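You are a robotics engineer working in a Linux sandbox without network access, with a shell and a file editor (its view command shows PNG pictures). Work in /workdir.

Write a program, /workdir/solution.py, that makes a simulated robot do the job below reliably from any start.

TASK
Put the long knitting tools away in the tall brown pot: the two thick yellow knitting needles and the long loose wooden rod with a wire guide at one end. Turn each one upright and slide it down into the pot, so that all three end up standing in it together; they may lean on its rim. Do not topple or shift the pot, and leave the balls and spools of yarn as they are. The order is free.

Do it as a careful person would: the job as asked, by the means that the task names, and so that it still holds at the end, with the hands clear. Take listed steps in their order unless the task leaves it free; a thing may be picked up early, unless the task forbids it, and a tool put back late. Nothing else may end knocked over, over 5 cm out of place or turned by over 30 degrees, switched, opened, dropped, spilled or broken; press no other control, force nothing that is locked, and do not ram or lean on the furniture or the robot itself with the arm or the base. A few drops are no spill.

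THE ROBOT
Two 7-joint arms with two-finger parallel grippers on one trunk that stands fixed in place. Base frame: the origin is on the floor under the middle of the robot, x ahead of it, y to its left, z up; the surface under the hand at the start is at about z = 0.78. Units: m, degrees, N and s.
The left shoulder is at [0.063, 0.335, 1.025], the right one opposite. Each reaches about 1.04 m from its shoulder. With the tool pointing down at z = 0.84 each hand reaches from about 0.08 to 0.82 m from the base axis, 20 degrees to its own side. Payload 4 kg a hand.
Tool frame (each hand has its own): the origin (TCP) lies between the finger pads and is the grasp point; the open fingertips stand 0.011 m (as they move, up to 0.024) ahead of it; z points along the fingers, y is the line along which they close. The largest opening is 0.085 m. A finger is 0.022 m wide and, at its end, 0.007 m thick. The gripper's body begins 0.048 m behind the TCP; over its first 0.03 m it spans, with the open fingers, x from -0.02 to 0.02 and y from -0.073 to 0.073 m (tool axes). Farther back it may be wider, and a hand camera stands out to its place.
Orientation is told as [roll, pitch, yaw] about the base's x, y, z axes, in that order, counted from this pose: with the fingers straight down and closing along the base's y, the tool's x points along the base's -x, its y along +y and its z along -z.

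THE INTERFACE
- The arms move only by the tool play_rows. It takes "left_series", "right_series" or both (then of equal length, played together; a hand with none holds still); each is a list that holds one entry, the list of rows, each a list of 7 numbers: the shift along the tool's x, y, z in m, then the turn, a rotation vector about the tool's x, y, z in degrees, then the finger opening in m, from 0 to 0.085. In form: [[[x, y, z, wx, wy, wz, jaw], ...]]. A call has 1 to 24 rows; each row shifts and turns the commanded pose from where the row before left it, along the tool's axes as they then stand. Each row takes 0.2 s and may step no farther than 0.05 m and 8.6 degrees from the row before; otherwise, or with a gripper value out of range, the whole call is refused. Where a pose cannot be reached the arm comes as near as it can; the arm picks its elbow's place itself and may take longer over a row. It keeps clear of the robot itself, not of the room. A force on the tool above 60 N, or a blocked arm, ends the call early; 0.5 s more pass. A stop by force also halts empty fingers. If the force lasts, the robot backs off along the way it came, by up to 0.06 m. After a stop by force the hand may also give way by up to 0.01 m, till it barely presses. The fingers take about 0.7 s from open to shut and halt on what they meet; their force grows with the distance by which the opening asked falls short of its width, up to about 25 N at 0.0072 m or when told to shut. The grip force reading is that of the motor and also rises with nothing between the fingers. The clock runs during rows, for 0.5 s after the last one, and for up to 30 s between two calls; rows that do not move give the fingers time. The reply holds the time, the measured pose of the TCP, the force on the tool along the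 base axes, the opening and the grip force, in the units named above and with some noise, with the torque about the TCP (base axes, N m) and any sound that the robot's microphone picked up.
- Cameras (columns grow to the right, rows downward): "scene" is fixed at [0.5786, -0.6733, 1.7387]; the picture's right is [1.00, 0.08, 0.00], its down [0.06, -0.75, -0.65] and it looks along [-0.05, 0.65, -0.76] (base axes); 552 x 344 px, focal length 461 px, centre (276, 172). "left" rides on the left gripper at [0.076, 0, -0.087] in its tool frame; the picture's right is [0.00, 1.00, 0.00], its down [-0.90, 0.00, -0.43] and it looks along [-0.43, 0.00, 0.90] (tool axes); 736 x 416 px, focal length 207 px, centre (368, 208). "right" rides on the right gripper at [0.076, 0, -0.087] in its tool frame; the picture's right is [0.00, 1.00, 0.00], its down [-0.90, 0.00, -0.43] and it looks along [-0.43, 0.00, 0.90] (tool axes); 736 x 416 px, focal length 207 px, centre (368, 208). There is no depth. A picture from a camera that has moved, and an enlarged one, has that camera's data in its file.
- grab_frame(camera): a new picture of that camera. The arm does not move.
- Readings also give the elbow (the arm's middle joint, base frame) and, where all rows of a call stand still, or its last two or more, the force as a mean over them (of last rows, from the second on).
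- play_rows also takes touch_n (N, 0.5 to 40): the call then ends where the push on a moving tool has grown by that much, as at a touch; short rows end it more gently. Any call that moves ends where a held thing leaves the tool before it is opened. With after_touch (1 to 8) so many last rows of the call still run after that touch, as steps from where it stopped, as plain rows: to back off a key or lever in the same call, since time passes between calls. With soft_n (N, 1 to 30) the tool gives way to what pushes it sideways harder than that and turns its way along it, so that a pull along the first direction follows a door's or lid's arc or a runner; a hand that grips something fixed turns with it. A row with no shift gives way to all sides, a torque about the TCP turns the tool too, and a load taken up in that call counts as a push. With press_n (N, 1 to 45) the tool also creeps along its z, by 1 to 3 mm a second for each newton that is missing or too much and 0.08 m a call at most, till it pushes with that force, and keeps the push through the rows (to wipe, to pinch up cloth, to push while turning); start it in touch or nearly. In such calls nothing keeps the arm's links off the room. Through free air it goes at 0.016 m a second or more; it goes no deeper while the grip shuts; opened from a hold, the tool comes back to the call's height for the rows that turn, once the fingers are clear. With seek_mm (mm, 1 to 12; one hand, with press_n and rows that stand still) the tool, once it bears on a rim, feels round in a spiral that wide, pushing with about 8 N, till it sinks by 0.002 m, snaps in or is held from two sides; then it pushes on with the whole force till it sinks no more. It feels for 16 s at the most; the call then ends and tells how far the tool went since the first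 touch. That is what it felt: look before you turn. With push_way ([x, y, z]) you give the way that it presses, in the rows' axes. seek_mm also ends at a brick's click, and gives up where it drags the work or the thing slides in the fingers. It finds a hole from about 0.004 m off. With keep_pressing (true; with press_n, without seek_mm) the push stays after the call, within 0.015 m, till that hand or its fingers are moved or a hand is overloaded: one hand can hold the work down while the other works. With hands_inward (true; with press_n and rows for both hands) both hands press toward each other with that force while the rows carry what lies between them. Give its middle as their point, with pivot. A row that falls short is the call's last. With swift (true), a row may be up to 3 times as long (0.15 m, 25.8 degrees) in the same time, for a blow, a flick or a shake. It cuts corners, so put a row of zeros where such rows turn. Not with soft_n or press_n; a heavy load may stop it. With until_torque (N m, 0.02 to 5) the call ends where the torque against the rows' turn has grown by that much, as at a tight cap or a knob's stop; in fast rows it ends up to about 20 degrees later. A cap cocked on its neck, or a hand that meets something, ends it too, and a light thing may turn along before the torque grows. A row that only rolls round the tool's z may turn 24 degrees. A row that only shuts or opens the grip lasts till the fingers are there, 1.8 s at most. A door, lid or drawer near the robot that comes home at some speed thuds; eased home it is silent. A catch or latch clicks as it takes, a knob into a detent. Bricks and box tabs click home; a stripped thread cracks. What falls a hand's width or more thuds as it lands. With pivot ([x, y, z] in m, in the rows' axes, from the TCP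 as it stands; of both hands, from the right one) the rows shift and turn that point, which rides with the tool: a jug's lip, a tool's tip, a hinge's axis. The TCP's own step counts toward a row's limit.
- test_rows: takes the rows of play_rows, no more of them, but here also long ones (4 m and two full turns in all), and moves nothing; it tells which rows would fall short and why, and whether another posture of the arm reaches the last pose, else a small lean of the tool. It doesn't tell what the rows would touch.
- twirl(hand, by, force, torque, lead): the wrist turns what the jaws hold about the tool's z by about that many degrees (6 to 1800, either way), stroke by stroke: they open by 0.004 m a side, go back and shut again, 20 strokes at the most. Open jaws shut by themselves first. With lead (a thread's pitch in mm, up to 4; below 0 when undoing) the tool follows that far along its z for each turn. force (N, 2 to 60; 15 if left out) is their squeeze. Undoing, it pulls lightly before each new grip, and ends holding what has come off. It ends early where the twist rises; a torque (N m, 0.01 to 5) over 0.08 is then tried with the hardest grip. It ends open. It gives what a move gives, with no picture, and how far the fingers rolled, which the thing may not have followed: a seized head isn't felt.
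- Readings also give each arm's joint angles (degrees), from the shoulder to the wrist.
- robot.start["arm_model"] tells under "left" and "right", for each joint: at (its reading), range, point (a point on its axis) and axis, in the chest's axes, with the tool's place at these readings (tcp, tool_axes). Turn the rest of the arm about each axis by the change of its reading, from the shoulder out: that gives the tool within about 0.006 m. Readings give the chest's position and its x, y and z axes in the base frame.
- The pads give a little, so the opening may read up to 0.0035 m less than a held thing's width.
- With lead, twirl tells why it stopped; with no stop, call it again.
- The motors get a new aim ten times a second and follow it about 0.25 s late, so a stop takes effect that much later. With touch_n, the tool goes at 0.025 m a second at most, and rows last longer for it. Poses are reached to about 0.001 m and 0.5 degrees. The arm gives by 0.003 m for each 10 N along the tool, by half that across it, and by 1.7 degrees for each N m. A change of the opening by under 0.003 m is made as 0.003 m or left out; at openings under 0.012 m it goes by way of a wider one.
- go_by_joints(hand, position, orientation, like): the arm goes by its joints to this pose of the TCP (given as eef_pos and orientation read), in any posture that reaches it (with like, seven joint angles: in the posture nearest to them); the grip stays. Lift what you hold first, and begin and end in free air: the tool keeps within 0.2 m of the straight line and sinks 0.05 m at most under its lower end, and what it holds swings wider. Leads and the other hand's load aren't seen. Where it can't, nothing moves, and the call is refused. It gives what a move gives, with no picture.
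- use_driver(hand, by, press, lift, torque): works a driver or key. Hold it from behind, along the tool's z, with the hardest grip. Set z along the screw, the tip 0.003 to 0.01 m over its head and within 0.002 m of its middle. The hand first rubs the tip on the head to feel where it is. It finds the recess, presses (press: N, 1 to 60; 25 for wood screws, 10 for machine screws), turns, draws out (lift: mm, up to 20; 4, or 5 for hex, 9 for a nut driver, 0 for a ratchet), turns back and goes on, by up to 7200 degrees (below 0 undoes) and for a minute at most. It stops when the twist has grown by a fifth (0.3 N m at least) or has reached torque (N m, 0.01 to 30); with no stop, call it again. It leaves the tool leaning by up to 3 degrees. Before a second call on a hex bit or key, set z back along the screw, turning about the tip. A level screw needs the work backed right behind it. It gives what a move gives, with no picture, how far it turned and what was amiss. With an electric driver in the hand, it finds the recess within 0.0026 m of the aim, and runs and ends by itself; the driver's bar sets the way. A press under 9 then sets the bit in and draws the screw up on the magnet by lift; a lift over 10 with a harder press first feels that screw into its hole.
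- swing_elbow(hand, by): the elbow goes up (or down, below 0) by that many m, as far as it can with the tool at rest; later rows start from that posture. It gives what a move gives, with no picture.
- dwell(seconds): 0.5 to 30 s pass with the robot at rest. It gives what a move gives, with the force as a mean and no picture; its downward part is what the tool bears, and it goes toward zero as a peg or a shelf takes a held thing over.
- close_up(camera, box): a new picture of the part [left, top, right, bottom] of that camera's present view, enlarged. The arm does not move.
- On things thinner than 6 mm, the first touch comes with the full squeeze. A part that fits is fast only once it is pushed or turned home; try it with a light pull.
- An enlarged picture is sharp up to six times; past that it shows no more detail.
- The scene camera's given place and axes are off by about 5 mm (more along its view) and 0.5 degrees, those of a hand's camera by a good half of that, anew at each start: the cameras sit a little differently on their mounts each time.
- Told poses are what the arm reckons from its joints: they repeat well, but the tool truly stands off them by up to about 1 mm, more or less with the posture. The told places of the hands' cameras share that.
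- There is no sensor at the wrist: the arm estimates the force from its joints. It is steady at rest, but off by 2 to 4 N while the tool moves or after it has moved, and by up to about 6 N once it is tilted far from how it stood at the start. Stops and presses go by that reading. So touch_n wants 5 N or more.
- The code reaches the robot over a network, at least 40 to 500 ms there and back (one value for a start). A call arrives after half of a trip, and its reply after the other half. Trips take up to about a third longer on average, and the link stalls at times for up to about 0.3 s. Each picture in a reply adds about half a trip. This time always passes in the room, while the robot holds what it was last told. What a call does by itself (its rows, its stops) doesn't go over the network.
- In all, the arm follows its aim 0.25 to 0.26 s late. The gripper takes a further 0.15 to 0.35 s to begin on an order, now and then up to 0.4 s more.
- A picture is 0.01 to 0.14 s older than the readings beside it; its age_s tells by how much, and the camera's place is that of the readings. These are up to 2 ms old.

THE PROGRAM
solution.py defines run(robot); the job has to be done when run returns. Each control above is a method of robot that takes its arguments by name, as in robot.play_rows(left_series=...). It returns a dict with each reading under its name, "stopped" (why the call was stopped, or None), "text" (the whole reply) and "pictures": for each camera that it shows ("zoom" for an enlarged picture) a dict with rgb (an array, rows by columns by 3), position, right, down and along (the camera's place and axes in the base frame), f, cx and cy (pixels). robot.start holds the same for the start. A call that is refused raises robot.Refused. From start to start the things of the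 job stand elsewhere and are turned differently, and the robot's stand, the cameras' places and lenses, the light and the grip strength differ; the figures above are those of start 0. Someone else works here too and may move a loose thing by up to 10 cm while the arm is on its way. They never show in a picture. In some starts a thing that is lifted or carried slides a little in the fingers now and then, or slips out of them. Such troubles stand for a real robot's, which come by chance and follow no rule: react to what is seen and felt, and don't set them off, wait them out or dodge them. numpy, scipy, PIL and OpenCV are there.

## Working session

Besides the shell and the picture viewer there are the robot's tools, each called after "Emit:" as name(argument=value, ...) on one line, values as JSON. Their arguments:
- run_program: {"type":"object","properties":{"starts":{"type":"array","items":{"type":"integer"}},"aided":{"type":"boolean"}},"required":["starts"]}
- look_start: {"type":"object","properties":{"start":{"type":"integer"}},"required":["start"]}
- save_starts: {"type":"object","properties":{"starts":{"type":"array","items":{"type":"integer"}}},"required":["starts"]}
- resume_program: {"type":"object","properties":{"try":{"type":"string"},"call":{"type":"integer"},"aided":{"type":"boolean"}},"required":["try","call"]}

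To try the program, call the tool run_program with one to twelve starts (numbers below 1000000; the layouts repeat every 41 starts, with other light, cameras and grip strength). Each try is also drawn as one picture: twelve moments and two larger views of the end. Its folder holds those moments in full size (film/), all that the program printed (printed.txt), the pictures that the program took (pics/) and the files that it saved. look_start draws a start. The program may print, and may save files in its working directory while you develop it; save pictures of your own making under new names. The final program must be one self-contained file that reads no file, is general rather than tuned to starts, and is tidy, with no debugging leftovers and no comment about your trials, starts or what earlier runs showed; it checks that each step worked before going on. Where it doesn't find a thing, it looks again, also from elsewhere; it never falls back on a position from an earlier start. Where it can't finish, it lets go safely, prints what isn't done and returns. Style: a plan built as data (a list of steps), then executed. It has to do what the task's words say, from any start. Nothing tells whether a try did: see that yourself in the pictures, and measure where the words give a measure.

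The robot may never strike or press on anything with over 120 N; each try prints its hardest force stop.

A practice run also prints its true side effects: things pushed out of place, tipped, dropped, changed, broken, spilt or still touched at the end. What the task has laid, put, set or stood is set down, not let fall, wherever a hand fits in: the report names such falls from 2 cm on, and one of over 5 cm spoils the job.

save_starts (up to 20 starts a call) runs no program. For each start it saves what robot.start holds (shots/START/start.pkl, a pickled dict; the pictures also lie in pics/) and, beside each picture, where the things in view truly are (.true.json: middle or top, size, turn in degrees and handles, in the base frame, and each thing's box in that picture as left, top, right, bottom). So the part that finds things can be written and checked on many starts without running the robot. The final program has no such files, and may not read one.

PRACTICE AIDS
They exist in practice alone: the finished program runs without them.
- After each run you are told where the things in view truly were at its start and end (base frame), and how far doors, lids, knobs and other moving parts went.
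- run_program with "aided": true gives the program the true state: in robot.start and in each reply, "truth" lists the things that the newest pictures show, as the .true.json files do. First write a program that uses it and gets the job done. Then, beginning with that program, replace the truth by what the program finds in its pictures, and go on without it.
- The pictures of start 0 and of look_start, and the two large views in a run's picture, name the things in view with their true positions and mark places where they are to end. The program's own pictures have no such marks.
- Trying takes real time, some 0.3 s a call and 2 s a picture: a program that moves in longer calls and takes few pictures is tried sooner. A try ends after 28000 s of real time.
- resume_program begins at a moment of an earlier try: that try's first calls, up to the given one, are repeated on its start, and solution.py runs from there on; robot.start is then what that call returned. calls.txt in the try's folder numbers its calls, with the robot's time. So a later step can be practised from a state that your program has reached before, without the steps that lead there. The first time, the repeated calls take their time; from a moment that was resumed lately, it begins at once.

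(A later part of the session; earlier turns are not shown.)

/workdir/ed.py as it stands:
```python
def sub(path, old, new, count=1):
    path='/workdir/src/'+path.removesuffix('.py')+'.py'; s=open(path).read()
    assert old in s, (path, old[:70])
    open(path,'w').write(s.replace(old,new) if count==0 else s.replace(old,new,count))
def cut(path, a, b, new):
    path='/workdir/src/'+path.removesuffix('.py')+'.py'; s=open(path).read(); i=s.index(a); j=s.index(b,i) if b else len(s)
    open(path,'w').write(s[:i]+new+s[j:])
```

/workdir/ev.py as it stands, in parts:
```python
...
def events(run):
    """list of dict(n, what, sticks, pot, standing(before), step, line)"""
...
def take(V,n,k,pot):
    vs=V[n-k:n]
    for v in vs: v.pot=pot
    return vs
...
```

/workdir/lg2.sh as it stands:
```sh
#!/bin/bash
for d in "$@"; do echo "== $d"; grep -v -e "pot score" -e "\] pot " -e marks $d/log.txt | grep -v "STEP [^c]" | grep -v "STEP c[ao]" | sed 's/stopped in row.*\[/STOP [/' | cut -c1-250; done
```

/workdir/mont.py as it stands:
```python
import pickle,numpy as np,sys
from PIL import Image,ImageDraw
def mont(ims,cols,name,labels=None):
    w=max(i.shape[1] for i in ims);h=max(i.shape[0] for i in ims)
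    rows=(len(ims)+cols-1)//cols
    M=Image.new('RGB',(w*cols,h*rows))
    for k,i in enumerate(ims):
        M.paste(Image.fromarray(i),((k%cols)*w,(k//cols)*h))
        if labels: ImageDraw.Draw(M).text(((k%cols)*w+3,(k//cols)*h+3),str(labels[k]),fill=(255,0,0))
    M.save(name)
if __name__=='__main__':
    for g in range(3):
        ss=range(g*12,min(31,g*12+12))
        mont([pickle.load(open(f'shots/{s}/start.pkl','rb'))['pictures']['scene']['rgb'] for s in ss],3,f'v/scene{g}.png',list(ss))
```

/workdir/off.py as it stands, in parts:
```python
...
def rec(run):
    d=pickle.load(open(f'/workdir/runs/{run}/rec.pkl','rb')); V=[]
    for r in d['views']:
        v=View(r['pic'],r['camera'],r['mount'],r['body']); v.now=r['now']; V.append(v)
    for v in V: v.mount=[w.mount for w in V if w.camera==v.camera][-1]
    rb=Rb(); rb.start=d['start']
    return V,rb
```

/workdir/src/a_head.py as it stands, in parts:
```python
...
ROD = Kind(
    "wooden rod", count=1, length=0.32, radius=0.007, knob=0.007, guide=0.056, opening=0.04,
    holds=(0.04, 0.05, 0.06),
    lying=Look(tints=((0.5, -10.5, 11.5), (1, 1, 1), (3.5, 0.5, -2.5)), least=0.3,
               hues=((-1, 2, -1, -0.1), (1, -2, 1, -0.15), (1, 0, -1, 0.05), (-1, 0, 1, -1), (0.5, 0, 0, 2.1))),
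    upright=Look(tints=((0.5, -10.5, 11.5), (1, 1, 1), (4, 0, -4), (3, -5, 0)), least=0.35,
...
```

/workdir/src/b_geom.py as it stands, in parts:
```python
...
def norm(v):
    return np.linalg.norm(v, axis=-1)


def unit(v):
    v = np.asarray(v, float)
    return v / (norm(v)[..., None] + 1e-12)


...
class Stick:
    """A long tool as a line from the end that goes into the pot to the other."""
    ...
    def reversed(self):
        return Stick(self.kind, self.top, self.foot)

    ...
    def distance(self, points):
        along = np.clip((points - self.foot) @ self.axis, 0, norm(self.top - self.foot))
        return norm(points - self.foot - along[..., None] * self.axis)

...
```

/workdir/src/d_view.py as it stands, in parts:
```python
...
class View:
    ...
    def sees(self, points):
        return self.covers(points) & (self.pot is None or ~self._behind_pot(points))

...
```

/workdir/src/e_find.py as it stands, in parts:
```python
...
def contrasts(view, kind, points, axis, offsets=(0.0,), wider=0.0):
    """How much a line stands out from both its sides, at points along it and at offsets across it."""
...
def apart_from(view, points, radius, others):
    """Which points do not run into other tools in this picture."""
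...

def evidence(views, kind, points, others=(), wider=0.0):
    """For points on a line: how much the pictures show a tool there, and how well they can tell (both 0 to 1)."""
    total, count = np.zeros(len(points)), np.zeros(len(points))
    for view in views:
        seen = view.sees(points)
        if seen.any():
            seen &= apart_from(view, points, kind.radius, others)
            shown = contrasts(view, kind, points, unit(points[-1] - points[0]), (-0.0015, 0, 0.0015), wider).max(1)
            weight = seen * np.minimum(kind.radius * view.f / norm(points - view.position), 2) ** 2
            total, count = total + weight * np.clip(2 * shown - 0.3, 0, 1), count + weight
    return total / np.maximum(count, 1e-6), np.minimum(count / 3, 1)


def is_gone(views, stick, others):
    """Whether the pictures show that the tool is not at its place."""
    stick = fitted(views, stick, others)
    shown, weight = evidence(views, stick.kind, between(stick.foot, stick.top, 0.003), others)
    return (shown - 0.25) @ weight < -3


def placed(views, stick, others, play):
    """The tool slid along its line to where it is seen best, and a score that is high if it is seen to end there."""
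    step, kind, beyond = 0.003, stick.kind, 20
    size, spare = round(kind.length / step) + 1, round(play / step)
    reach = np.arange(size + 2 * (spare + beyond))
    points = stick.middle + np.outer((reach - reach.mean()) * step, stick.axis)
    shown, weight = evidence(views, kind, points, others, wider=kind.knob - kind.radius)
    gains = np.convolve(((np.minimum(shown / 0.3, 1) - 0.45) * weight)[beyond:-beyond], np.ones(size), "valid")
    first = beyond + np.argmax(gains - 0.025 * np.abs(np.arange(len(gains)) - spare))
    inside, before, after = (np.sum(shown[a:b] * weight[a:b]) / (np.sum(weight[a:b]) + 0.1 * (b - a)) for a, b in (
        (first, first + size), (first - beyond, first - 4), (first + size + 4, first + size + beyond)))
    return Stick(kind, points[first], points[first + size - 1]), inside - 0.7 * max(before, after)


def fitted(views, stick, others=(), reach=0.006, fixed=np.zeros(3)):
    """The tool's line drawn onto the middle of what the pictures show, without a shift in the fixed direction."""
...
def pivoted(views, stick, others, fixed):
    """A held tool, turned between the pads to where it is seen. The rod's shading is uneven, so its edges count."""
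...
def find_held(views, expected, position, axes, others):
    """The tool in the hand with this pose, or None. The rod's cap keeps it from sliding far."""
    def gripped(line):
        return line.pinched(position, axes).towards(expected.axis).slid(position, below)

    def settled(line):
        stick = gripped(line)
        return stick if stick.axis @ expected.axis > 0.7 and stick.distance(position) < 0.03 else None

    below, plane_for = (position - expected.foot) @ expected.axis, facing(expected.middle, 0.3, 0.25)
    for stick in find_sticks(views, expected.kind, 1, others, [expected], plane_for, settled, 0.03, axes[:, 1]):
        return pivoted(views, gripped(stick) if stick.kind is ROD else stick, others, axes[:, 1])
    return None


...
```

View /workdir/runs/020_start65/film.png

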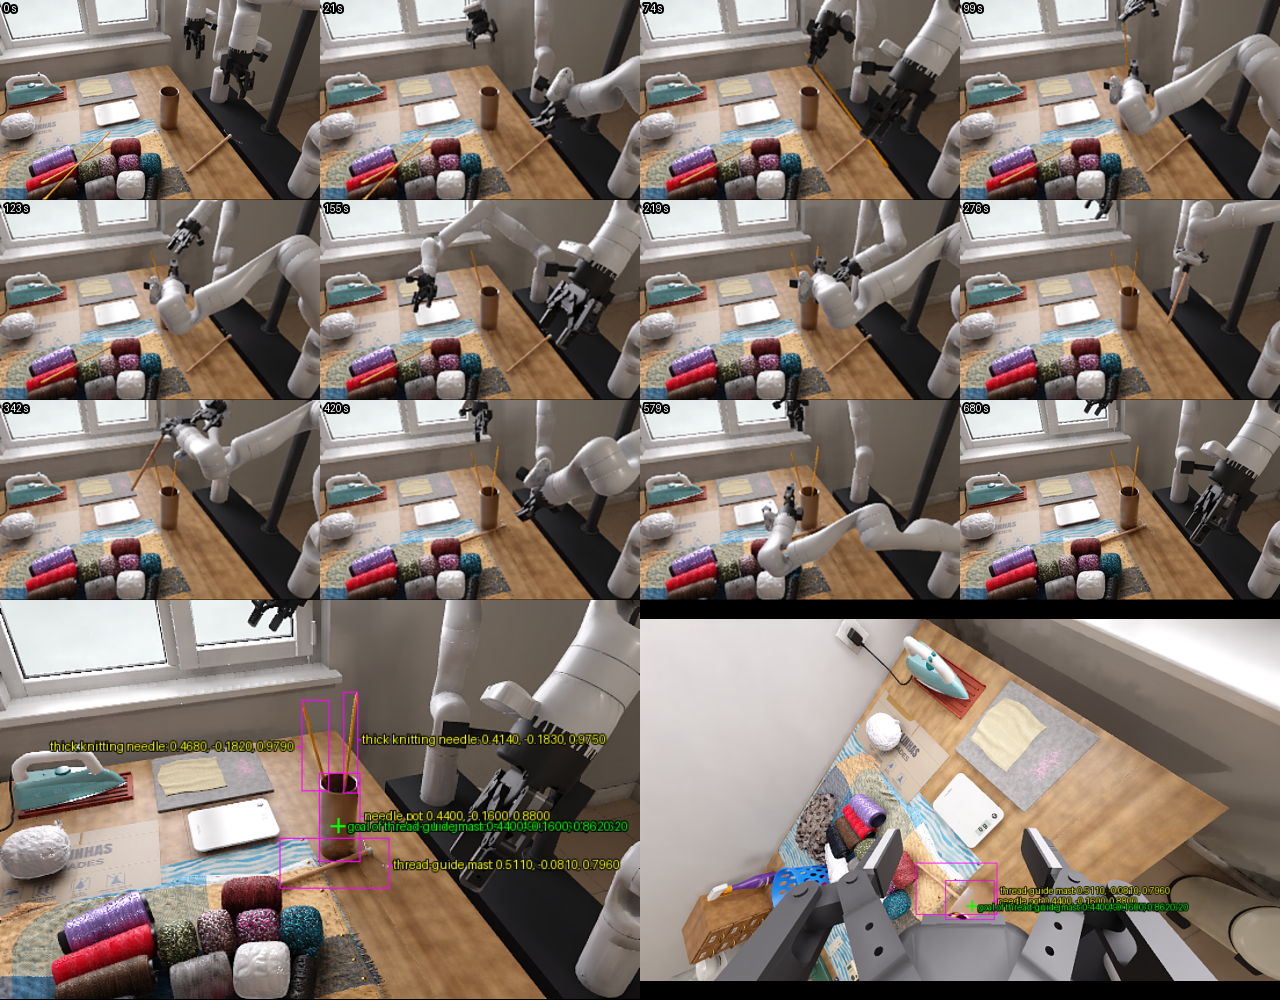

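```bash
cd /workdir && ./lg2.sh runs/020_start65 | grep -A32 "FAULT NOW" | cut -c1-200; ./lg2.sh runs/020_start70 | grep -A60 "FAULT NOW" | grep -v -e standing -e "needle guesses" | cut -c1-200|head -24; ./lg2.sh runs/020_start62 | grep -A64 "FAULT NOW" | grep -v -e standing -e guesses | cut -c1-200; grep -h tight runs/020*/log.txt | sed 's/.*tight//' | tr '\n' ' '; grep -l ERROR runs/020*/log.txt
```

```text
[36 cpu 51] FAULT NOW hover 280.8
[39 cpu 53] SETBACK the tool in the hand was not seen
[42 cpu 54] SETBACK the tool in the hand was not seen
[45 cpu 56] wooden rod guesses 13 excess [0.04]
[45 cpu 56] held <woo foot [ 0.441 -0.157  1.035] top [ 0.441 -0.157  1.355] h -90 el 90> [ 0.0007  0.0053 -0.0003] [ 0.0007  0.004  -0.0013]
[45 cpu 57] way in [0.022 0.006 0.785] [0.018 0.014 0.98 ] [0.0113 0.0203 0.98  ] room 0.005196491498017242 0.005 0.0367507036404205
[46 cpu 57] glance 0.52 [-0.0005 -0.0155  0.0243] [-0.0004  0.0001  0.0243]
[49 cpu 58] SETBACK the tool in the hand was not seen
[52 cpu 60] wooden rod guesses 14 excess [0.]
[52 cpu 60] held <woo foot [ 0.459 -0.158  1.035] top [ 0.454 -0.128  1.353] h 100 el 84> [-0.0007 -0.0005  0.0002] [-0.0007  0.0035 -0.0001]
[52 cpu 60] way in [0.022 0.006 0.785] [0.018 0.014 0.98 ] [0.0113 0.0203 0.98  ] room 0.005196491498017242 0.005 0.03772439560637699
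[53 cpu 60] glance 0.53 [-0.0005 -0.0004  0.0235] [-0.0005  0.0007  0.0245]
[54 cpu 61] glance 0.51 [-0.0004  0.0074  0.0293] [-0.0004 -0.0015  0.0305]
[54 cpu 61] stopped left 365.2 STOP [-2.2, -0.9, -2.6]
[54 cpu 61] down [0.0253 0.0048 0.7578]
[58 cpu 62] knitting needle guesses 46 excess [0.26]
[58 cpu 62] standing <kni foot [ 0.449 -0.132  0.8  ] top [ 0.374 -0.234  1.162] h -126 el 71> <kni foot [ 0.434 -0.145  0.8  ] top [ 0.511 -0.215  1.169] h -42 el 74> <woo foot [ 0.468 -0.151  0.787]
[61 cpu 64] knitting needle guesses 94 excess [0.29 0.24]
[61 cpu 64] standing <kni foot [ 0.452 -0.133  0.8  ] top [ 0.373 -0.233  1.162] h -128 el 71> <kni foot [ 0.43  -0.146  0.791] top [ 0.505 -0.216  1.161] h -43 el 75> <woo foot [ 0.468 -0.151  0.787]
[61 cpu 65] SETBACK no clear way for the right arm
[65 cpu 70] wooden rod guesses 21 excess [0.35 0.28 0.1 ]
[68 cpu 73] knitting needle guesses 117 excess [0.4  0.32]
[68 cpu 73] standing <kni foot [ 0.453 -0.133  0.802] top [ 0.373 -0.234  1.164] h -128 el 70> <kni foot [ 0.429 -0.153  0.797] top [ 0.508 -0.216  1.168] h -38 el 75> [2, 0]
[68 cpu 73] lying <woo foot [ 0.668 -0.056  0.807] top [ 0.354 -0.124  0.791] h -168 el -3>
[68 cpu 73] STEP choose 439.1
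[68 cpu 73] SETBACK no grasp on the wooden rod was found
[72 cpu 76] wooden rod guesses 18 excess [0.2  0.05 0.04 0.03]
[72 cpu 76] wooden rod guesses 18 excess [0.2  0.05 0.04]
[75 cpu 79] knitting needle guesses 128 excess [0.4  0.33]
[75 cpu 79] standing <kni foot [ 0.457 -0.13   0.797] top [ 0.375 -0.232  1.158] h -129 el 70> <kni foot [ 0.43  -0.149  0.797] top [ 0.507 -0.217  1.167] h -41 el 75> [2, 0]
[75 cpu 79] lying
[75 cpu 79] SETBACK not all of the tools were found
[79 cpu 82] wooden rod guesses 23 excess [ 0.21 -0.3   0.16  0.06]
[36 cpu 47] FAULT NOW hover 302.9
[36 cpu 47] SETBACK the wooden rod slipped out of the right hand
[40 cpu 54] wooden rod guesses 49 excess [0.35 0.23 0.22 0.31]
[40 cpu 54] wooden rod guesses 49 excess [ 0.35  0.23 -0.3 ]
[40 cpu 54] wooden rod guesses 49 excess [0.35 0.23]
[43 cpu 57] lying <woo foot [ 0.754 -0.267  0.768] top [ 0.439 -0.315  0.803] h -171 el 6>
[43 cpu 57] STEP choose 356.1
[43 cpu 58] SETBACK no grasp on the wooden rod was found
[47 cpu 61] wooden rod guesses 33 excess [0.25 0.05 0.12 0.02]
[47 cpu 61] wooden rod guesses 33 excess [0.26 0.12 0.12]
[50 cpu 64] lying
[50 cpu 64] SETBACK not all of the tools were found
[54 cpu 67] wooden rod guesses 40 excess [0.45 0.15 0.21 0.2 ]
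[54 cpu 67] wooden rod guesses 40 excess [ 0.45 -0.3   0.21]
[54 cpu 67] wooden rod guesses 40 excess [0.45 0.05]
[57 cpu 69] lying
[57 cpu 69] SETBACK not all of the tools were found
[61 cpu 72] wooden rod guesses 41 excess [0.21 0.19 0.12 0.14]
[61 cpu 72] wooden rod guesses 41 excess [0.21 0.19 0.14]
[64 cpu 74] lying
[64 cpu 74] SETBACK not all of the tools were found
[68 cpu 77] wooden rod guesses 42 excess [0.42 0.23 0.22 0.19]
[68 cpu 77] wooden rod guesses 42 excess [0.42 0.23 0.22]
[71 cpu 79] lying <woo foot [ 0.742 -0.269  0.785] top [ 0.425 -0.32   0.784] h -171 el -0>
[23 cpu 39] FAULT NOW carry 175.3
[23 cpu 39] SETBACK the knitting needle slipped out of the right hand
[30 cpu 48] lying <woo foot [0.474 0.144 0.788] top [0.183 0.009 0.788] h -155 el 0> <kni foot [0.739 0.171 0.878] top [ 0.625 -0.196  0.885] h -107 el 1>
[30 cpu 48] STEP choose 216.8
[30 cpu 57] grasp right (45, -1, 0.05)  down 0.7 own 0.69 total 0.96 [-19.8984  42.7553 -10.346   72.0327 -39.1886  75.841  -86.9412]
[33 cpu 58] close <kni foot [0.736 0.16  0.88 ] top [ 0.622 -0.207  0.886] h -107 el 1>
[33 cpu 64] grasp right (45, -1, 0.07)  down 0.72 own 0.53 total 0.64 [-20.4068  34.2146 -11.6339  87.1443 -43.2236  61.7187 -74.0739]
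[34 cpu 64] recheck 0.15 [-0.0014 -0.0059  0.0001] [-0.002  -0.0056  0.0001]
[34 cpu 64] SETBACK the knitting needle has moved
[41 cpu 70] lying <woo foot [0.475 0.145 0.785] top [0.184 0.008 0.788] h -155 el 1> <kni foot [0.739 0.17  0.879] top [ 0.625 -0.196  0.885] h -107 el 1>
[41 cpu 70] STEP choose 297.6
[41 cpu 77] grasp right (35, -1, 0.03)  down 0.81 own 0.75 total 1.08 [-13.6201  41.9523  -6.2441  63.7475 -31.6608  81.7656 -95.6704]
[44 cpu 78] close <kni foot [0.736 0.16  0.881] top [ 0.622 -0.207  0.886] h -107 el 1>
[44 cpu 83] grasp right (45, -1, 0.11)  down 0.72 own 0.59 total 0.81 [-16.0015  34.8195 -11.8632  86.3296 -43.9237  58.756  -77.1416]
[45 cpu 83] recheck 0.21 [-0.0014 -0.0058  0.0001] [-0.0021 -0.0056  0.0001]
[45 cpu 83] SETBACK the knitting needle has moved
[52 cpu 89] lying <woo foot [0.47  0.143 0.786] top [0.179 0.008 0.788] h -155 el 0> <kni foot [0.738 0.166 0.876] top [ 0.624 -0.2    0.885] h -107 el 1>
[52 cpu 89] STEP choose 375.6
[52 cpu 94] grasp right (35, -1, 0.03)  down 0.81 own 0.75 total 1.04 [-13.5586  41.9148  -5.985   63.3815 -31.2685  82.2196 -95.8422]
[55 cpu 95] close <kni foot [0.736 0.16  0.881] top [ 0.622 -0.206  0.886] h -107 el 1>
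[55 cpu 99] grasp right (45, -1, 0.03)  down 0.71 own 0.75 total 0.83 [-21.5775  42.2919  -7.6995  72.1548 -39.8576  78.7372 -84.1802]
[56 cpu 99] recheck 0.16 [-0.0005  0.0001  0.0001] [-0.0004  0.0001  0.0001]
[56 cpu 99] SETBACK the knitting needle has moved
[63 cpu 105] lying <kni foot [0.739 0.171 0.877] top [ 0.626 -0.196  0.886] h -107 el 1>
[63 cpu 105] SETBACK not all of the tools were found
[70 cpu 110] lying <woo foot [0.474 0.144 0.787] top [0.183 0.007 0.789] h -155 el 0> <kni foot [0.739 0.171 0.879] top [ 0.625 -0.196  0.885] h -107 el 1>
[70 cpu 110] STEP choose 489.1
[70 cpu 114] grasp right (45, 1, 0.135)  down 0.66 own 0.66 total 1.12 [ -9.6165  54.0625  -6.1185  51.9726 -42.79    86.8086  75.5889]
[73 cpu 115] close <kni foot [ 0.622 -0.204  0.887] top [0.736 0.162 0.88 ] h 73 el -1>
[73 cpu 120] grasp right (45, 1, 0.135)  down 0.71 own 0.57 total 0.86 [-11.747   43.7681  -9.4486  69.915  -41.0821  71.741   87.7414]
[74 cpu 120] recheck 0.9 [ 0.0036  0.0114 -0.0002] [ 0.0034  0.0115 -0.0002]
[74 cpu 120] left [-0.0002  0.0003 -0.0004] 0.005205113181123361
[74 cpu 120] width 0.0067
[77 cpu 122] held <kni foot [ 0.438 -0.157  1.02 ] top [ 0.442 -0.158  1.404] h -18 el 89> [-0.0043  0.0023 -0.0145] [-0.0004  0.0006 -0.0145]
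 [0.0456 0.0188]  [ 0.0257 -0.0386]  [0.0482 0.0061]  [0.0057 0.0729]  [ 0.0604 -0.0113]  [-0.0102 -0.0051]  [ 0.0357 -0.0078]  [0.016  0.0309]  [0.0452 0.0099]  [0.0098 0.0729]  [0.0131 0.0727]  [0.0175 0.0727]  [0.0465 0.0104]  [0.0138 0.059 ]  [0.019  0.0727]  [0.0728 0.0025]  [0.0155 0.0728]  [0.0193 0.0728]  [ 0.0449 -0.02  ]  [0.0728 0.0009]  [-0.0007 -0.0389]  [-0.0664  0.0728]  [0.0142 0.0727]  [ 0.0728 -0.0235]  [-0.024   0.0515]  [ 0.0617 -0.008 ]  [-0.0075 -0.0296]  [ 0.0464 -0.064 ]  [0.0198 0.0277]  [ 0.0465 -0.0035]  [-0.0019  0.0689]  [0.0106 0.0619]  [-0.0296  0.0727] 
```

```bash
cd /workdir && cat sv.py; python3 sv.py a 3 020_start65:37,43,45,50,52,53 017_start20:48 017_start27:37 016_start22:37
```

```text
from off import *
from mont import mont
import sys
# usage: sv.py out cols run:i,j,k ...
ims=[];lab=[]
for a in sys.argv[3:]:
    run,idx=a.split(':'); d=pickle.load(open(f'/workdir/runs/{run}/rec.pkl','rb'))['views']
    for i in map(int,idx.split(',')): ims.append(d[i]['pic']['rgb']); lab.append(f"{run} {i} {d[i]['camera']} t={d[i]['now']['clock']} {np.round(d[i]['pic']['position'],2)}")
mont(ims,int(sys.argv[2]),'v/'+sys.argv[1]+'.png',lab)
```

View /workdir/v/a.png

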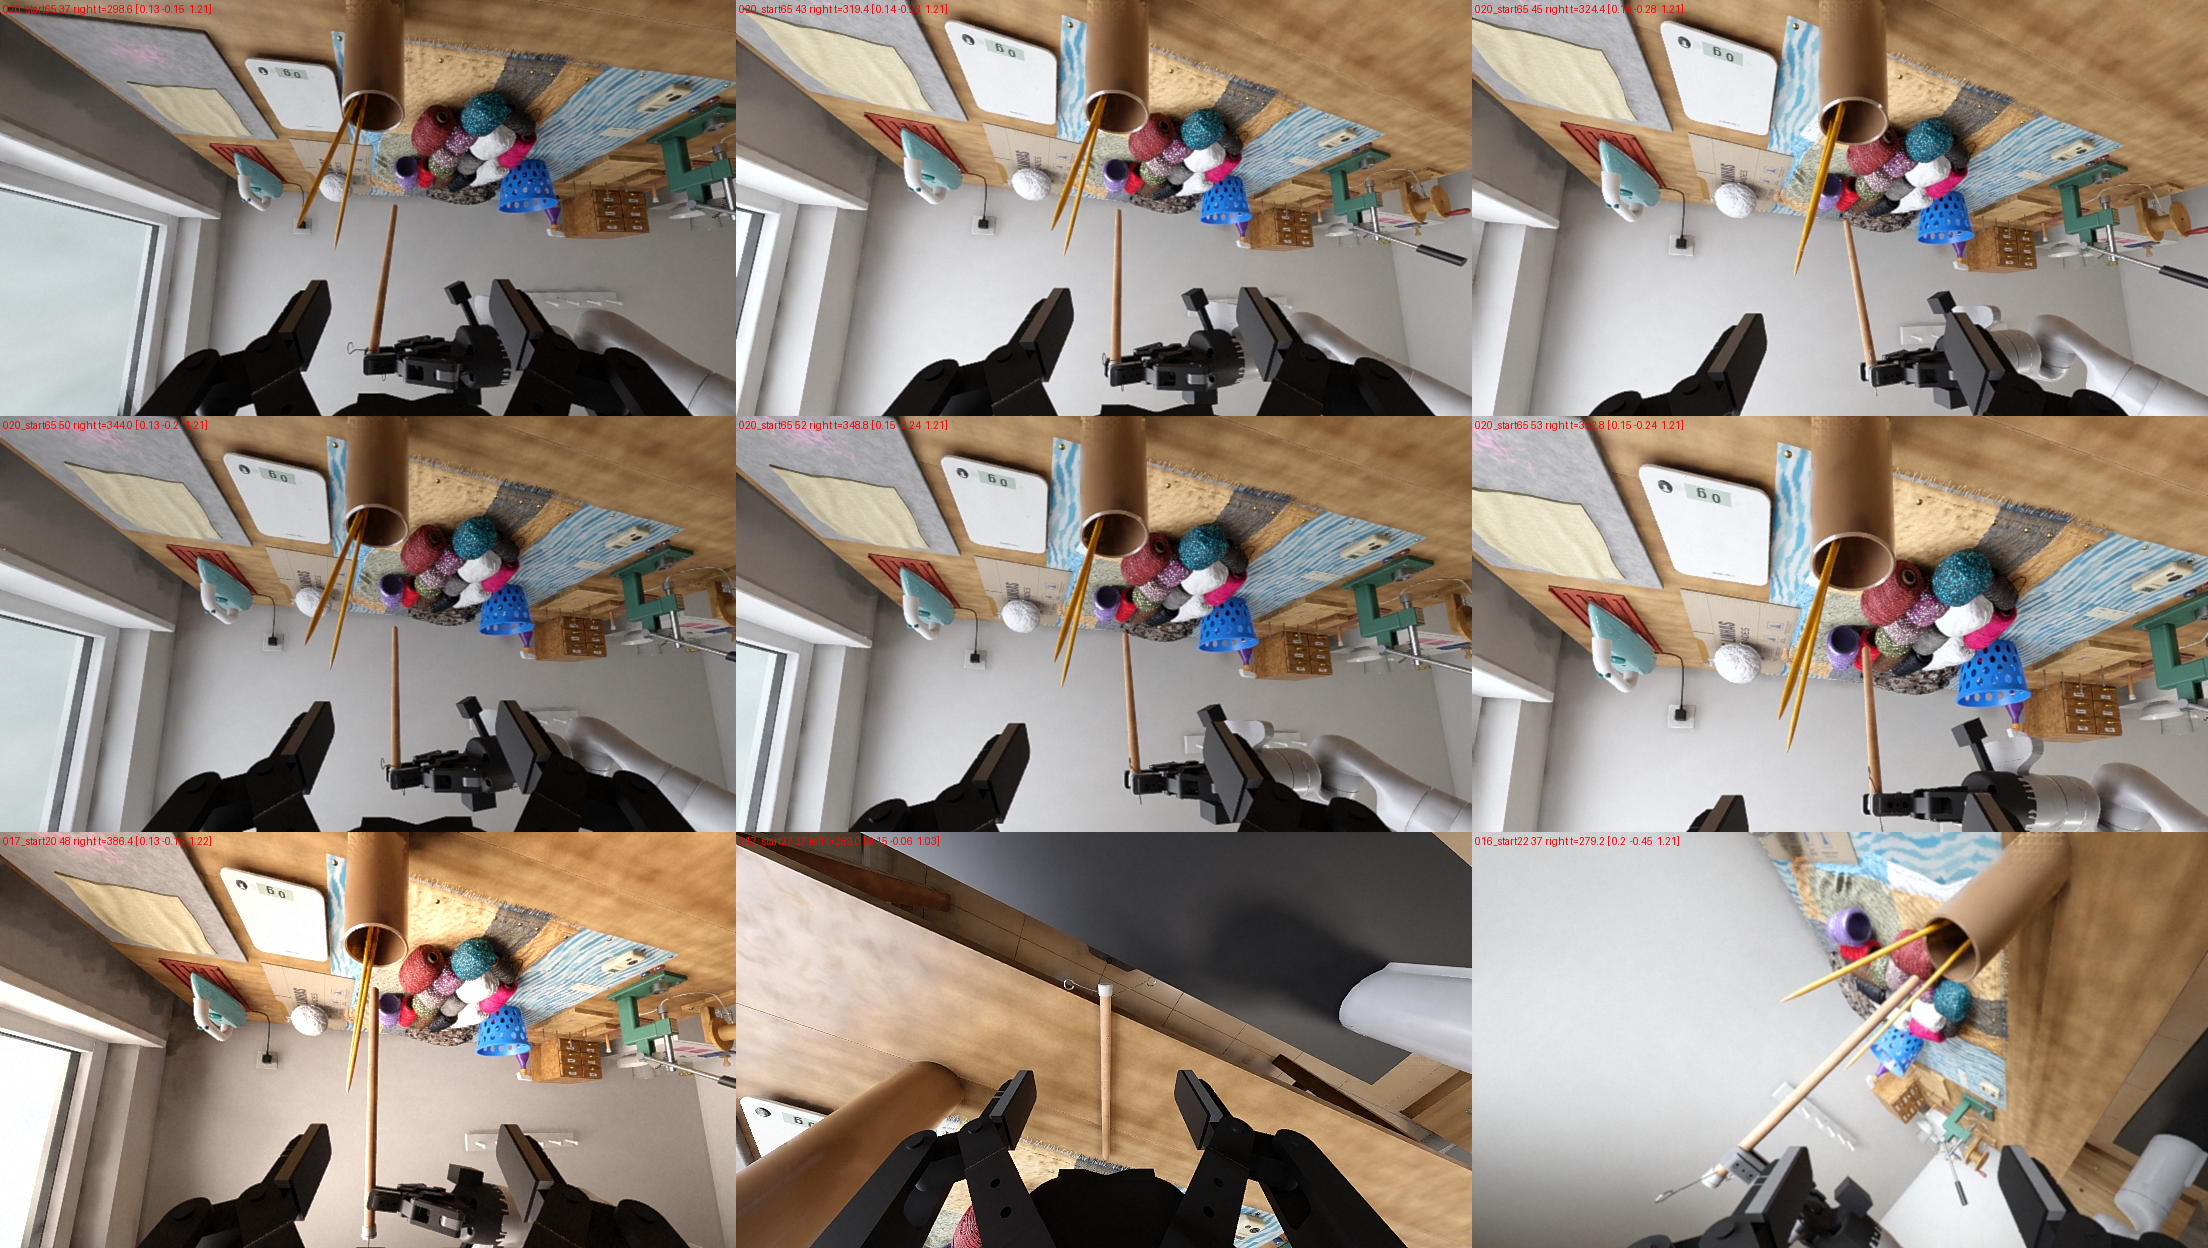

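```bash
cd /workdir && cat > t51.py <<'E'
from ev import *
import sys
def parts(views,stick,others):
    step,kind=0.003,stick.kind; size=round(kind.length/step)+1; beyond=20
    reach=np.arange(size+2*beyond); points=stick.middle+np.outer((reach-reach.mean())*step,stick.axis)
    shown,weight=evidence(views,kind,points,others,wider=kind.knob-kind.radius); first=beyond
    return [round(float(np.sum(shown[a:b]*weight[a:b])/(np.sum(weight[a:b])+0.1*(b-a))),2) for a,b in ((first,first+size),(first-beyond,first-4),(first+size+4,first+size+beyond),(first,first+size//3))]
for run in sorted(os.listdir('runs')):
    if run[:3] not in sys.argv[1:]: continue
    V,rb=rec(run); E=events(run); out=[]
    for e in E:
        if e['what']=='held' and e['sticks'][0].kind is ROD:
            vs=take(V,e['n'],3,e['pot']); out.append(parts(vs,e['sticks'][0],e['standing']))
    print(run,*out,end=' | ')
E
python3 t51.py 016 017 019 020
```

```text
016_start12 [0.84, 0.08, 0.0, 0.78] | 016_start17 [0.78, 0.28, 0.01, 0.6] | 016_start18 [0.76, 0.47, 0.0, 0.83] [0.78, 0.23, 0.0, 0.78] [0.8, 0.31, 0.0, 0.86] | 016_start20 [0.86, 0.0, 0.0, 0.86] | 016_start21 | 016_start22 [0.78, 0.59, 0.0, 0.86] | 016_start23 [0.84, 0.16, 0.0, 0.82] [0.86, 0.34, 0.0, 0.79] | 016_start9 [0.84, 0.09, 0.0, 0.79] | 017_start20 [0.81, 0.71, 0.0, 0.76] | 017_start21 [0.83, 0.29, 0.0, 0.79] | 017_start24 [0.83, 0.0, 0.0, 0.84] | 017_start25 [0.85, 0.05, 0.0, 0.86] | 017_start26 [0.84, 0.14, 0.0, 0.88] | 017_start27 [0.79, 0.17, 0.0, 0.88] | 017_start28 [0.88, 0.1, 0.0, 0.88] | 017_start29 [0.83, 0.11, 0.0, 0.84] | 019_start49 [0.86, 0.65, 0.0, 0.88] | 019_start50 [0.86, 0.2, 0.0, 0.84] | 019_start51 [0.83, 0.48, 0.0, 0.88] | 019_start52 | 019_start53 [0.85, 0.0, 0.0, 0.89] | 019_start54 [0.78, 0.22, 0.0, 0.83] | 019_start55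 [0.75, 0.35, 0.0, 0.66] | 019_start56 [0.79, 0.18, 0.0, 0.78] | 019_start57 [0.82, 0.21, 0.0, 0.74] | 019_start58 [0.81, 0.0, 0.0, 0.81] | 019_start59 [0.85, 0.34, 0.0, 0.83] | 019_start60 [0.85, 0.05, 0.0, 0.85] [0.85, 0.19, 0.2, 0.85] | 020_start61 [0.88, 0.26, 0.0, 0.9] | 020_start62 [0.83, 0.36, 0.0, 0.84] | 020_start63 [0.83, 0.09, 0.0, 0.87] | 020_start64 [0.83, 0.56, 0.0, 0.79] | 020_start65 [0.36, 0.22, 0.0, 0.12] [0.37, 0.03, 0.0, 0.14] | 020_start66 [0.78, 0.2, 0.0, 0.77] | 020_start67 [0.74, 0.37, 0.0, 0.63] | 020_start68 [0.84, 0.39, 0.0, 0.84] | 020_start69 [0.84, 0.0, 0.0, 0.84] | 020_start70 | 020_start71 [0.82, 0.12, 0.0, 0.91] | 020_start93 [0.79, 0.32, 0.0, 0.9] | 
```

```bash
cd /workdir && python3 - <<'E'
from ed import *
sub('e_find','''    return Stick(kind, points[first], points[first + size - 1]), inside - 0.7 * max(before, after)
''','''    overrun = after if stick.upright else max(before, after)
    return Stick(kind, points[first], points[first + size - 1]), inside - 0.7 * overrun
''')
sub('e_find','''        return pivoted(views, gripped(stick) if stick.kind is ROD else stick, others, axes[:, 1])
    return None
''','''        stick = pivoted(views, gripped(stick) if stick.kind is ROD else stick, others, axes[:, 1])
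        if placed(views, stick, others, 0)[1] > 0.55:
            return stick
    return None
''')
E
python3 sv.py a 2 020_start62:33,44,55 020_start70:37
```

```text
(no output)
```

View /workdir/v/a.png

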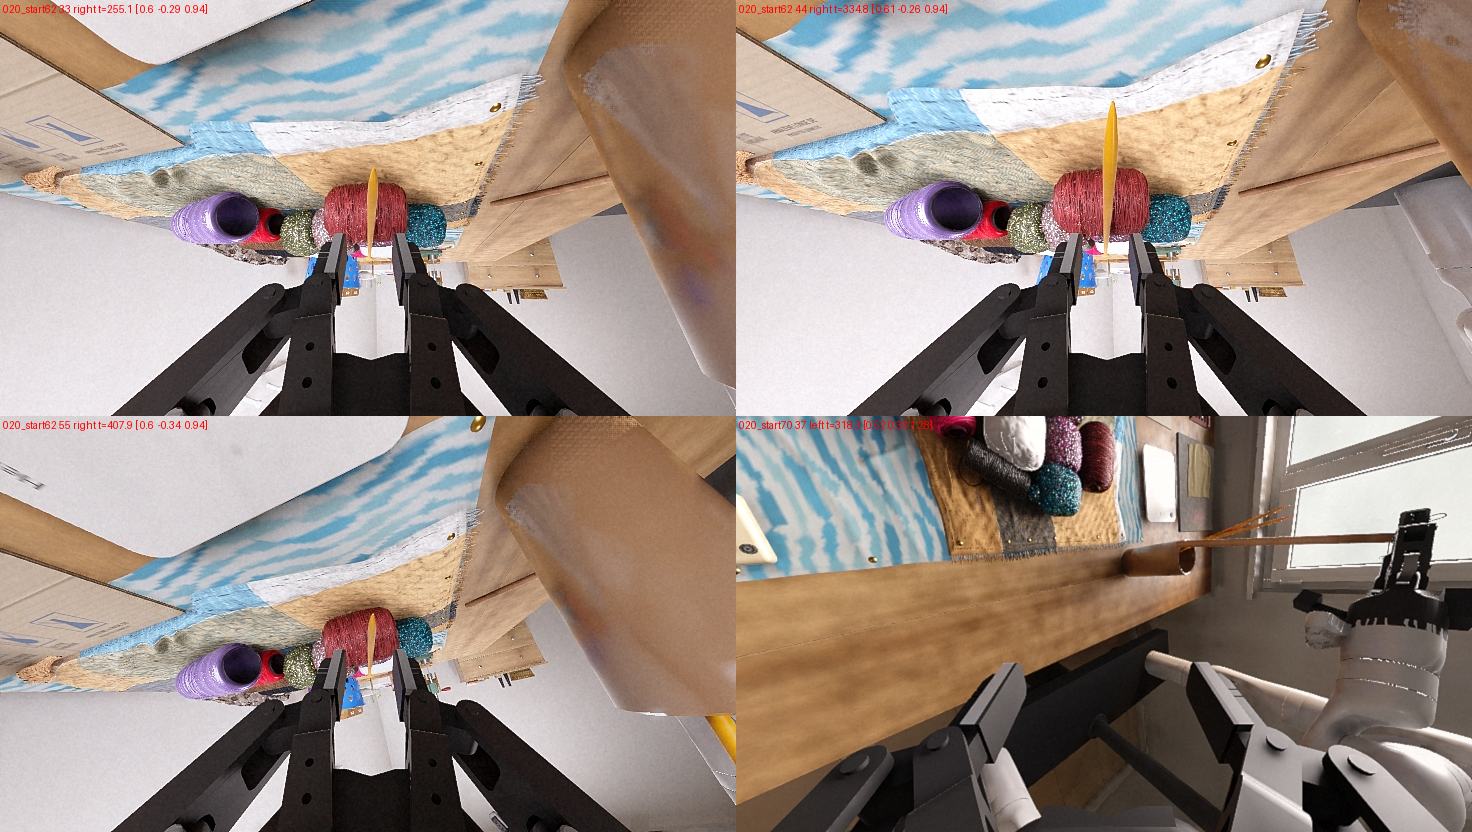

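```bash
cd /workdir && python3 - <<'E'
from ed import *
cut('e_find','def evidence(','def is_gone(','''def evidence(views, kind, points, others=(), wider=0.0):
    """For points on a line: how much the pictures show a tool there, and how well they can tell (both 0 to 1)."""
    total, count, axis = np.zeros(len(points)), np.zeros(len(points)), unit(points[-1] - points[0])
    for view in views:
        seen, sight = view.sees(points), points - view.position
        if seen.any():
            seen &= apart_from(view, points, kind.radius, others)
            shown = contrasts(view, kind, points, axis, (-0.0015, 0, 0.0015), wider).max(1)
            sideways = np.minimum(norm(np.cross(unit(sight), axis)) / 0.4, 1)
            weight = seen * (sideways * np.minimum(kind.radius * view.f / norm(sight), 2)) ** 2
            total, count = total + weight * np.clip(2 * shown - 0.3, 0, 1), count + weight
    return total / np.maximum(count, 1e-6), np.minimum(count / 3, 1)


''')
E
cat > t52.py <<'E'
from ev import *
import sys
for run in sorted(os.listdir('runs')):
    if run[:3] not in sys.argv[1:]: continue
    V,rb=rec(run); E=events(run); out=[]
    for i,e in enumerate(E):
        if e['what']=='recheck' and E[i-1]['what']=='close' and E[i-1]['sticks']:
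            vs=take(V,e['n'],1,e['pot']); p=np.array(vs[0].now[vs[0].camera+'_eef_pos']); ss=E[i-1]['sticks']
            s=min(ss,key=lambda s:s.distance(p+0.07*vs[0].told_axes[:,2])); oth=[x for x in ss if x is not s]
            if norm(s.foot-p)<norm(s.top-p): s=s.reversed()
            seen,sc=placed(vs,fitted(vs,s,oth,0.008),oth,0.12)
            out.append(f"{e['line'].split()[0]}>{sc:.2f}/{norm(seen.middle-s.middle):.3f}")
    print(run[6:],*out,end=' | ')
E
python3 t52.py 017 019 020; ./lg2.sh runs/020_start64 | grep -A40 "FAULT NOW" | grep -v guesses | cut -c1-200 | head -24
```

```text
art20 0.75>0.75/0.003 0.88>0.88/0.001 0.86>0.86/0.003 0.85>0.86/0.003 | art21 0.75>0.74/0.006 0.89>0.89/0.001 0.83>0.83/0.003 | art24 0.77>0.77/0.003 0.89>0.89/0.001 0.85>0.85/0.003 | art25 0.79>0.79/0.003 0.88>0.88/0.000 0.85>0.85/0.000 | art26 0.74>0.74/0.003 0.88>0.88/0.021 0.84>0.85/0.000 | art27 0.74>0.74/0.004 0.89>0.89/0.000 0.8>0.79/0.009 | art28 0.79>0.79/0.003 0.88>0.88/0.001 0.85>0.85/0.003 | art29 0.78>0.78/0.001 0.89>0.89/0.000 0.88>0.88/0.006 | art49 0.76>0.77/0.006 0.89>0.89/0.000 0.85>0.85/0.003 | art50 0.8>0.80/0.003 0.87>0.87/0.000 0.89>0.89/0.003 | art51 0.71>0.72/0.000 0.88>0.88/0.001 0.76>0.75/0.003 | art52 0.8>0.80/0.009 0.85>0.85/0.000 0.39>0.40/0.087 | art53 0.74>0.75/0.001 0.88>0.88/0.003 0.84>0.84/0.000 | art54 0.79>0.79/0.003 0.87>0.88/0.012 0.87>0.87/0.003 | art55 0.78>0.78/0.006 0.89>0.89/0.000 -0.01>0.81/0.000 0.84>0.84/0.000 | art56 0.0>0.49/0.000 0.8>0.80/0.003 0.91>0.89/0.006 0.84>0.84/0.000 | art57 0.72>0.72/0.003 0.88>0.88/0.000 0.84>0.84/0.001 | art58 0.79>0.78/0.003 0.88>0.88/0.003 -0.01>0.79/0.001 0.84>0.84/0.000 | art59 0.73>0.73/0.003 0.89>0.89/0.000 0.83>0.84/0.003 | art60 0.82>0.82/0.006 0.84>0.84/0.003 0.88>0.88/0.009 0.85>0.85/0.003 0.84>0.84/0.000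 | art61 0.78>0.78/0.001 0.88>0.88/0.001 0.88>0.88/0.001 0.86>0.86/0.000 | art62 0.76>0.76/0.000 0.9>0.90/0.001 0.15>0.57/0.006 0.21>0.61/0.006 0.16>0.55/0.000 0.9>0.90/0.009 0.84>0.85/0.003 | art63 0.77>0.75/0.001 0.87>0.87/0.003 0.84>0.85/0.000 | art64 0.75>0.75/0.001 0.88>0.88/0.001 0.88>0.88/0.000 0.85>0.85/0.003 | art65 0.8>0.80/0.001 0.89>0.89/0.033 0.85>0.85/0.001 | art66 0.71>0.72/0.000 0.86>0.86/0.003 0.89>0.89/0.000 0.85>0.85/0.003 | art67 0.76>0.77/0.006 0.89>0.89/0.001 0.85>0.84/0.000 | art68 0.82>0.83/0.000 0.89>0.89/0.001 0.84>0.84/0.001 0.85>0.84/0.001 | art69 0.81>0.80/0.003 0.89>0.89/0.003 0.88>0.88/0.000 0.84>0.84/0.000 | art70 0.81>0.80/0.003 0.88>0.88/0.006 0.86>0.85/0.000 | art71 0.76>0.76/0.000 0.88>0.88/0.003 0.83>0.83/0.012 | art93 0.82>0.82/0.009 0.85>0.86/0.003 0.73>0.74/0.006 0.85>0.84/0.015 | [10 cpu 23] FAULT NOW hover 85.6
[10 cpu 23] SETBACK the knitting needle slipped out of the right hand
[17 cpu 30] standing <kni foot [ 0.445 -0.158  0.803] top [ 0.359 -0.147  1.177] h 173 el 77> [1, 0]
[17 cpu 31] lying <woo foot [0.476 0.143 0.79 ] top [0.184 0.008 0.791] h -155 el 0> <kni foot [0.999 0.108 0.897] top [ 0.692 -0.099  0.797] h -146 el -15>
[17 cpu 31] STEP choose 144.0
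[17 cpu 41] grasp right (25, 1, 0.11)  down 0.75 own 0.49 total 1.54 [ 10.8506  37.8976   8.3509  83.3385 -56.3903  40.9046  65.7501]
[20 cpu 45] close <kni foot [0.987 0.1   0.893] top [ 0.681 -0.106  0.787] h -146 el -16>
[20 cpu 49] grasp right (25, 1, 0.135)  down 0.59 own 1.58 total 2.53 [ -5.26    54.87     0.896   56.5015 -58.5197  70.8172  58.5329]
[21 cpu 49] recheck 0.88 [ 0. -0. -0.] [-0.0011  0.0011  0.0011]
[21 cpu 49] left [ 0.0014 -0.     -0.0003] 0.007302798621525513
[21 cpu 49] width 0.0068
[24 cpu 51] held <kni foot [ 0.442 -0.155  1.02 ] top [ 0.441 -0.163  1.404] h -100 el 89> [ 0.0014  0.0029 -0.0143] [-0.0011 -0.0056 -0.0144]
[24 cpu 51] SETBACK no way into the pot was found
[31 cpu 56] standing <kni foot [ 0.446 -0.158  0.8  ] top [ 0.361 -0.146  1.174] h 172 el 77> [1, 0]
[31 cpu 57] lying <woo foot [0.477 0.143 0.79 ] top [0.186 0.009 0.79 ] h -155 el -0> <kni foot [0.989 0.102 0.891] top [ 0.679 -0.103  0.797] h -147 el -14>
[31 cpu 57] STEP choose 310.8
[31 cpu 64] grasp left (25, 1, 0.11)  down 0.76 own 0.54 total 1.64 [ 48.2134  50.3443   1.8152  57.1334  41.2059  59.547  -99.4454]
[34 cpu 64] close <kni foot [ 0.668 -0.109  0.793] top [0.981 0.095 0.884] h 33 el 14>
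[34 cpu 70] grasp right (35, 1, 0.07)  down 0.63 own 2.92 total 3.94 [ -0.238   30.2021  -0.27   109.1618 -89.475   33.7446 107.6613]
[35 cpu 70] recheck 0.88 [ 0.0007 -0.0009 -0.0002] [ 0.0007 -0.0009 -0.0002]
[35 cpu 70] stopped right 368.6 STOP [0.3, -3.2, 2.9]
[35 cpu 70] left [-0.0012 -0.0012  0.0009] 0.012011097284352795
[35 cpu 70] width 0.0068
[38 cpu 72] held <kni foot [ 0.44  -0.16   1.021] top [ 0.441 -0.159  1.405] h 44 el 90> [-0.0007 -0.0019 -0.0145] [-0.0005 -0.0011 -0.0146]
```

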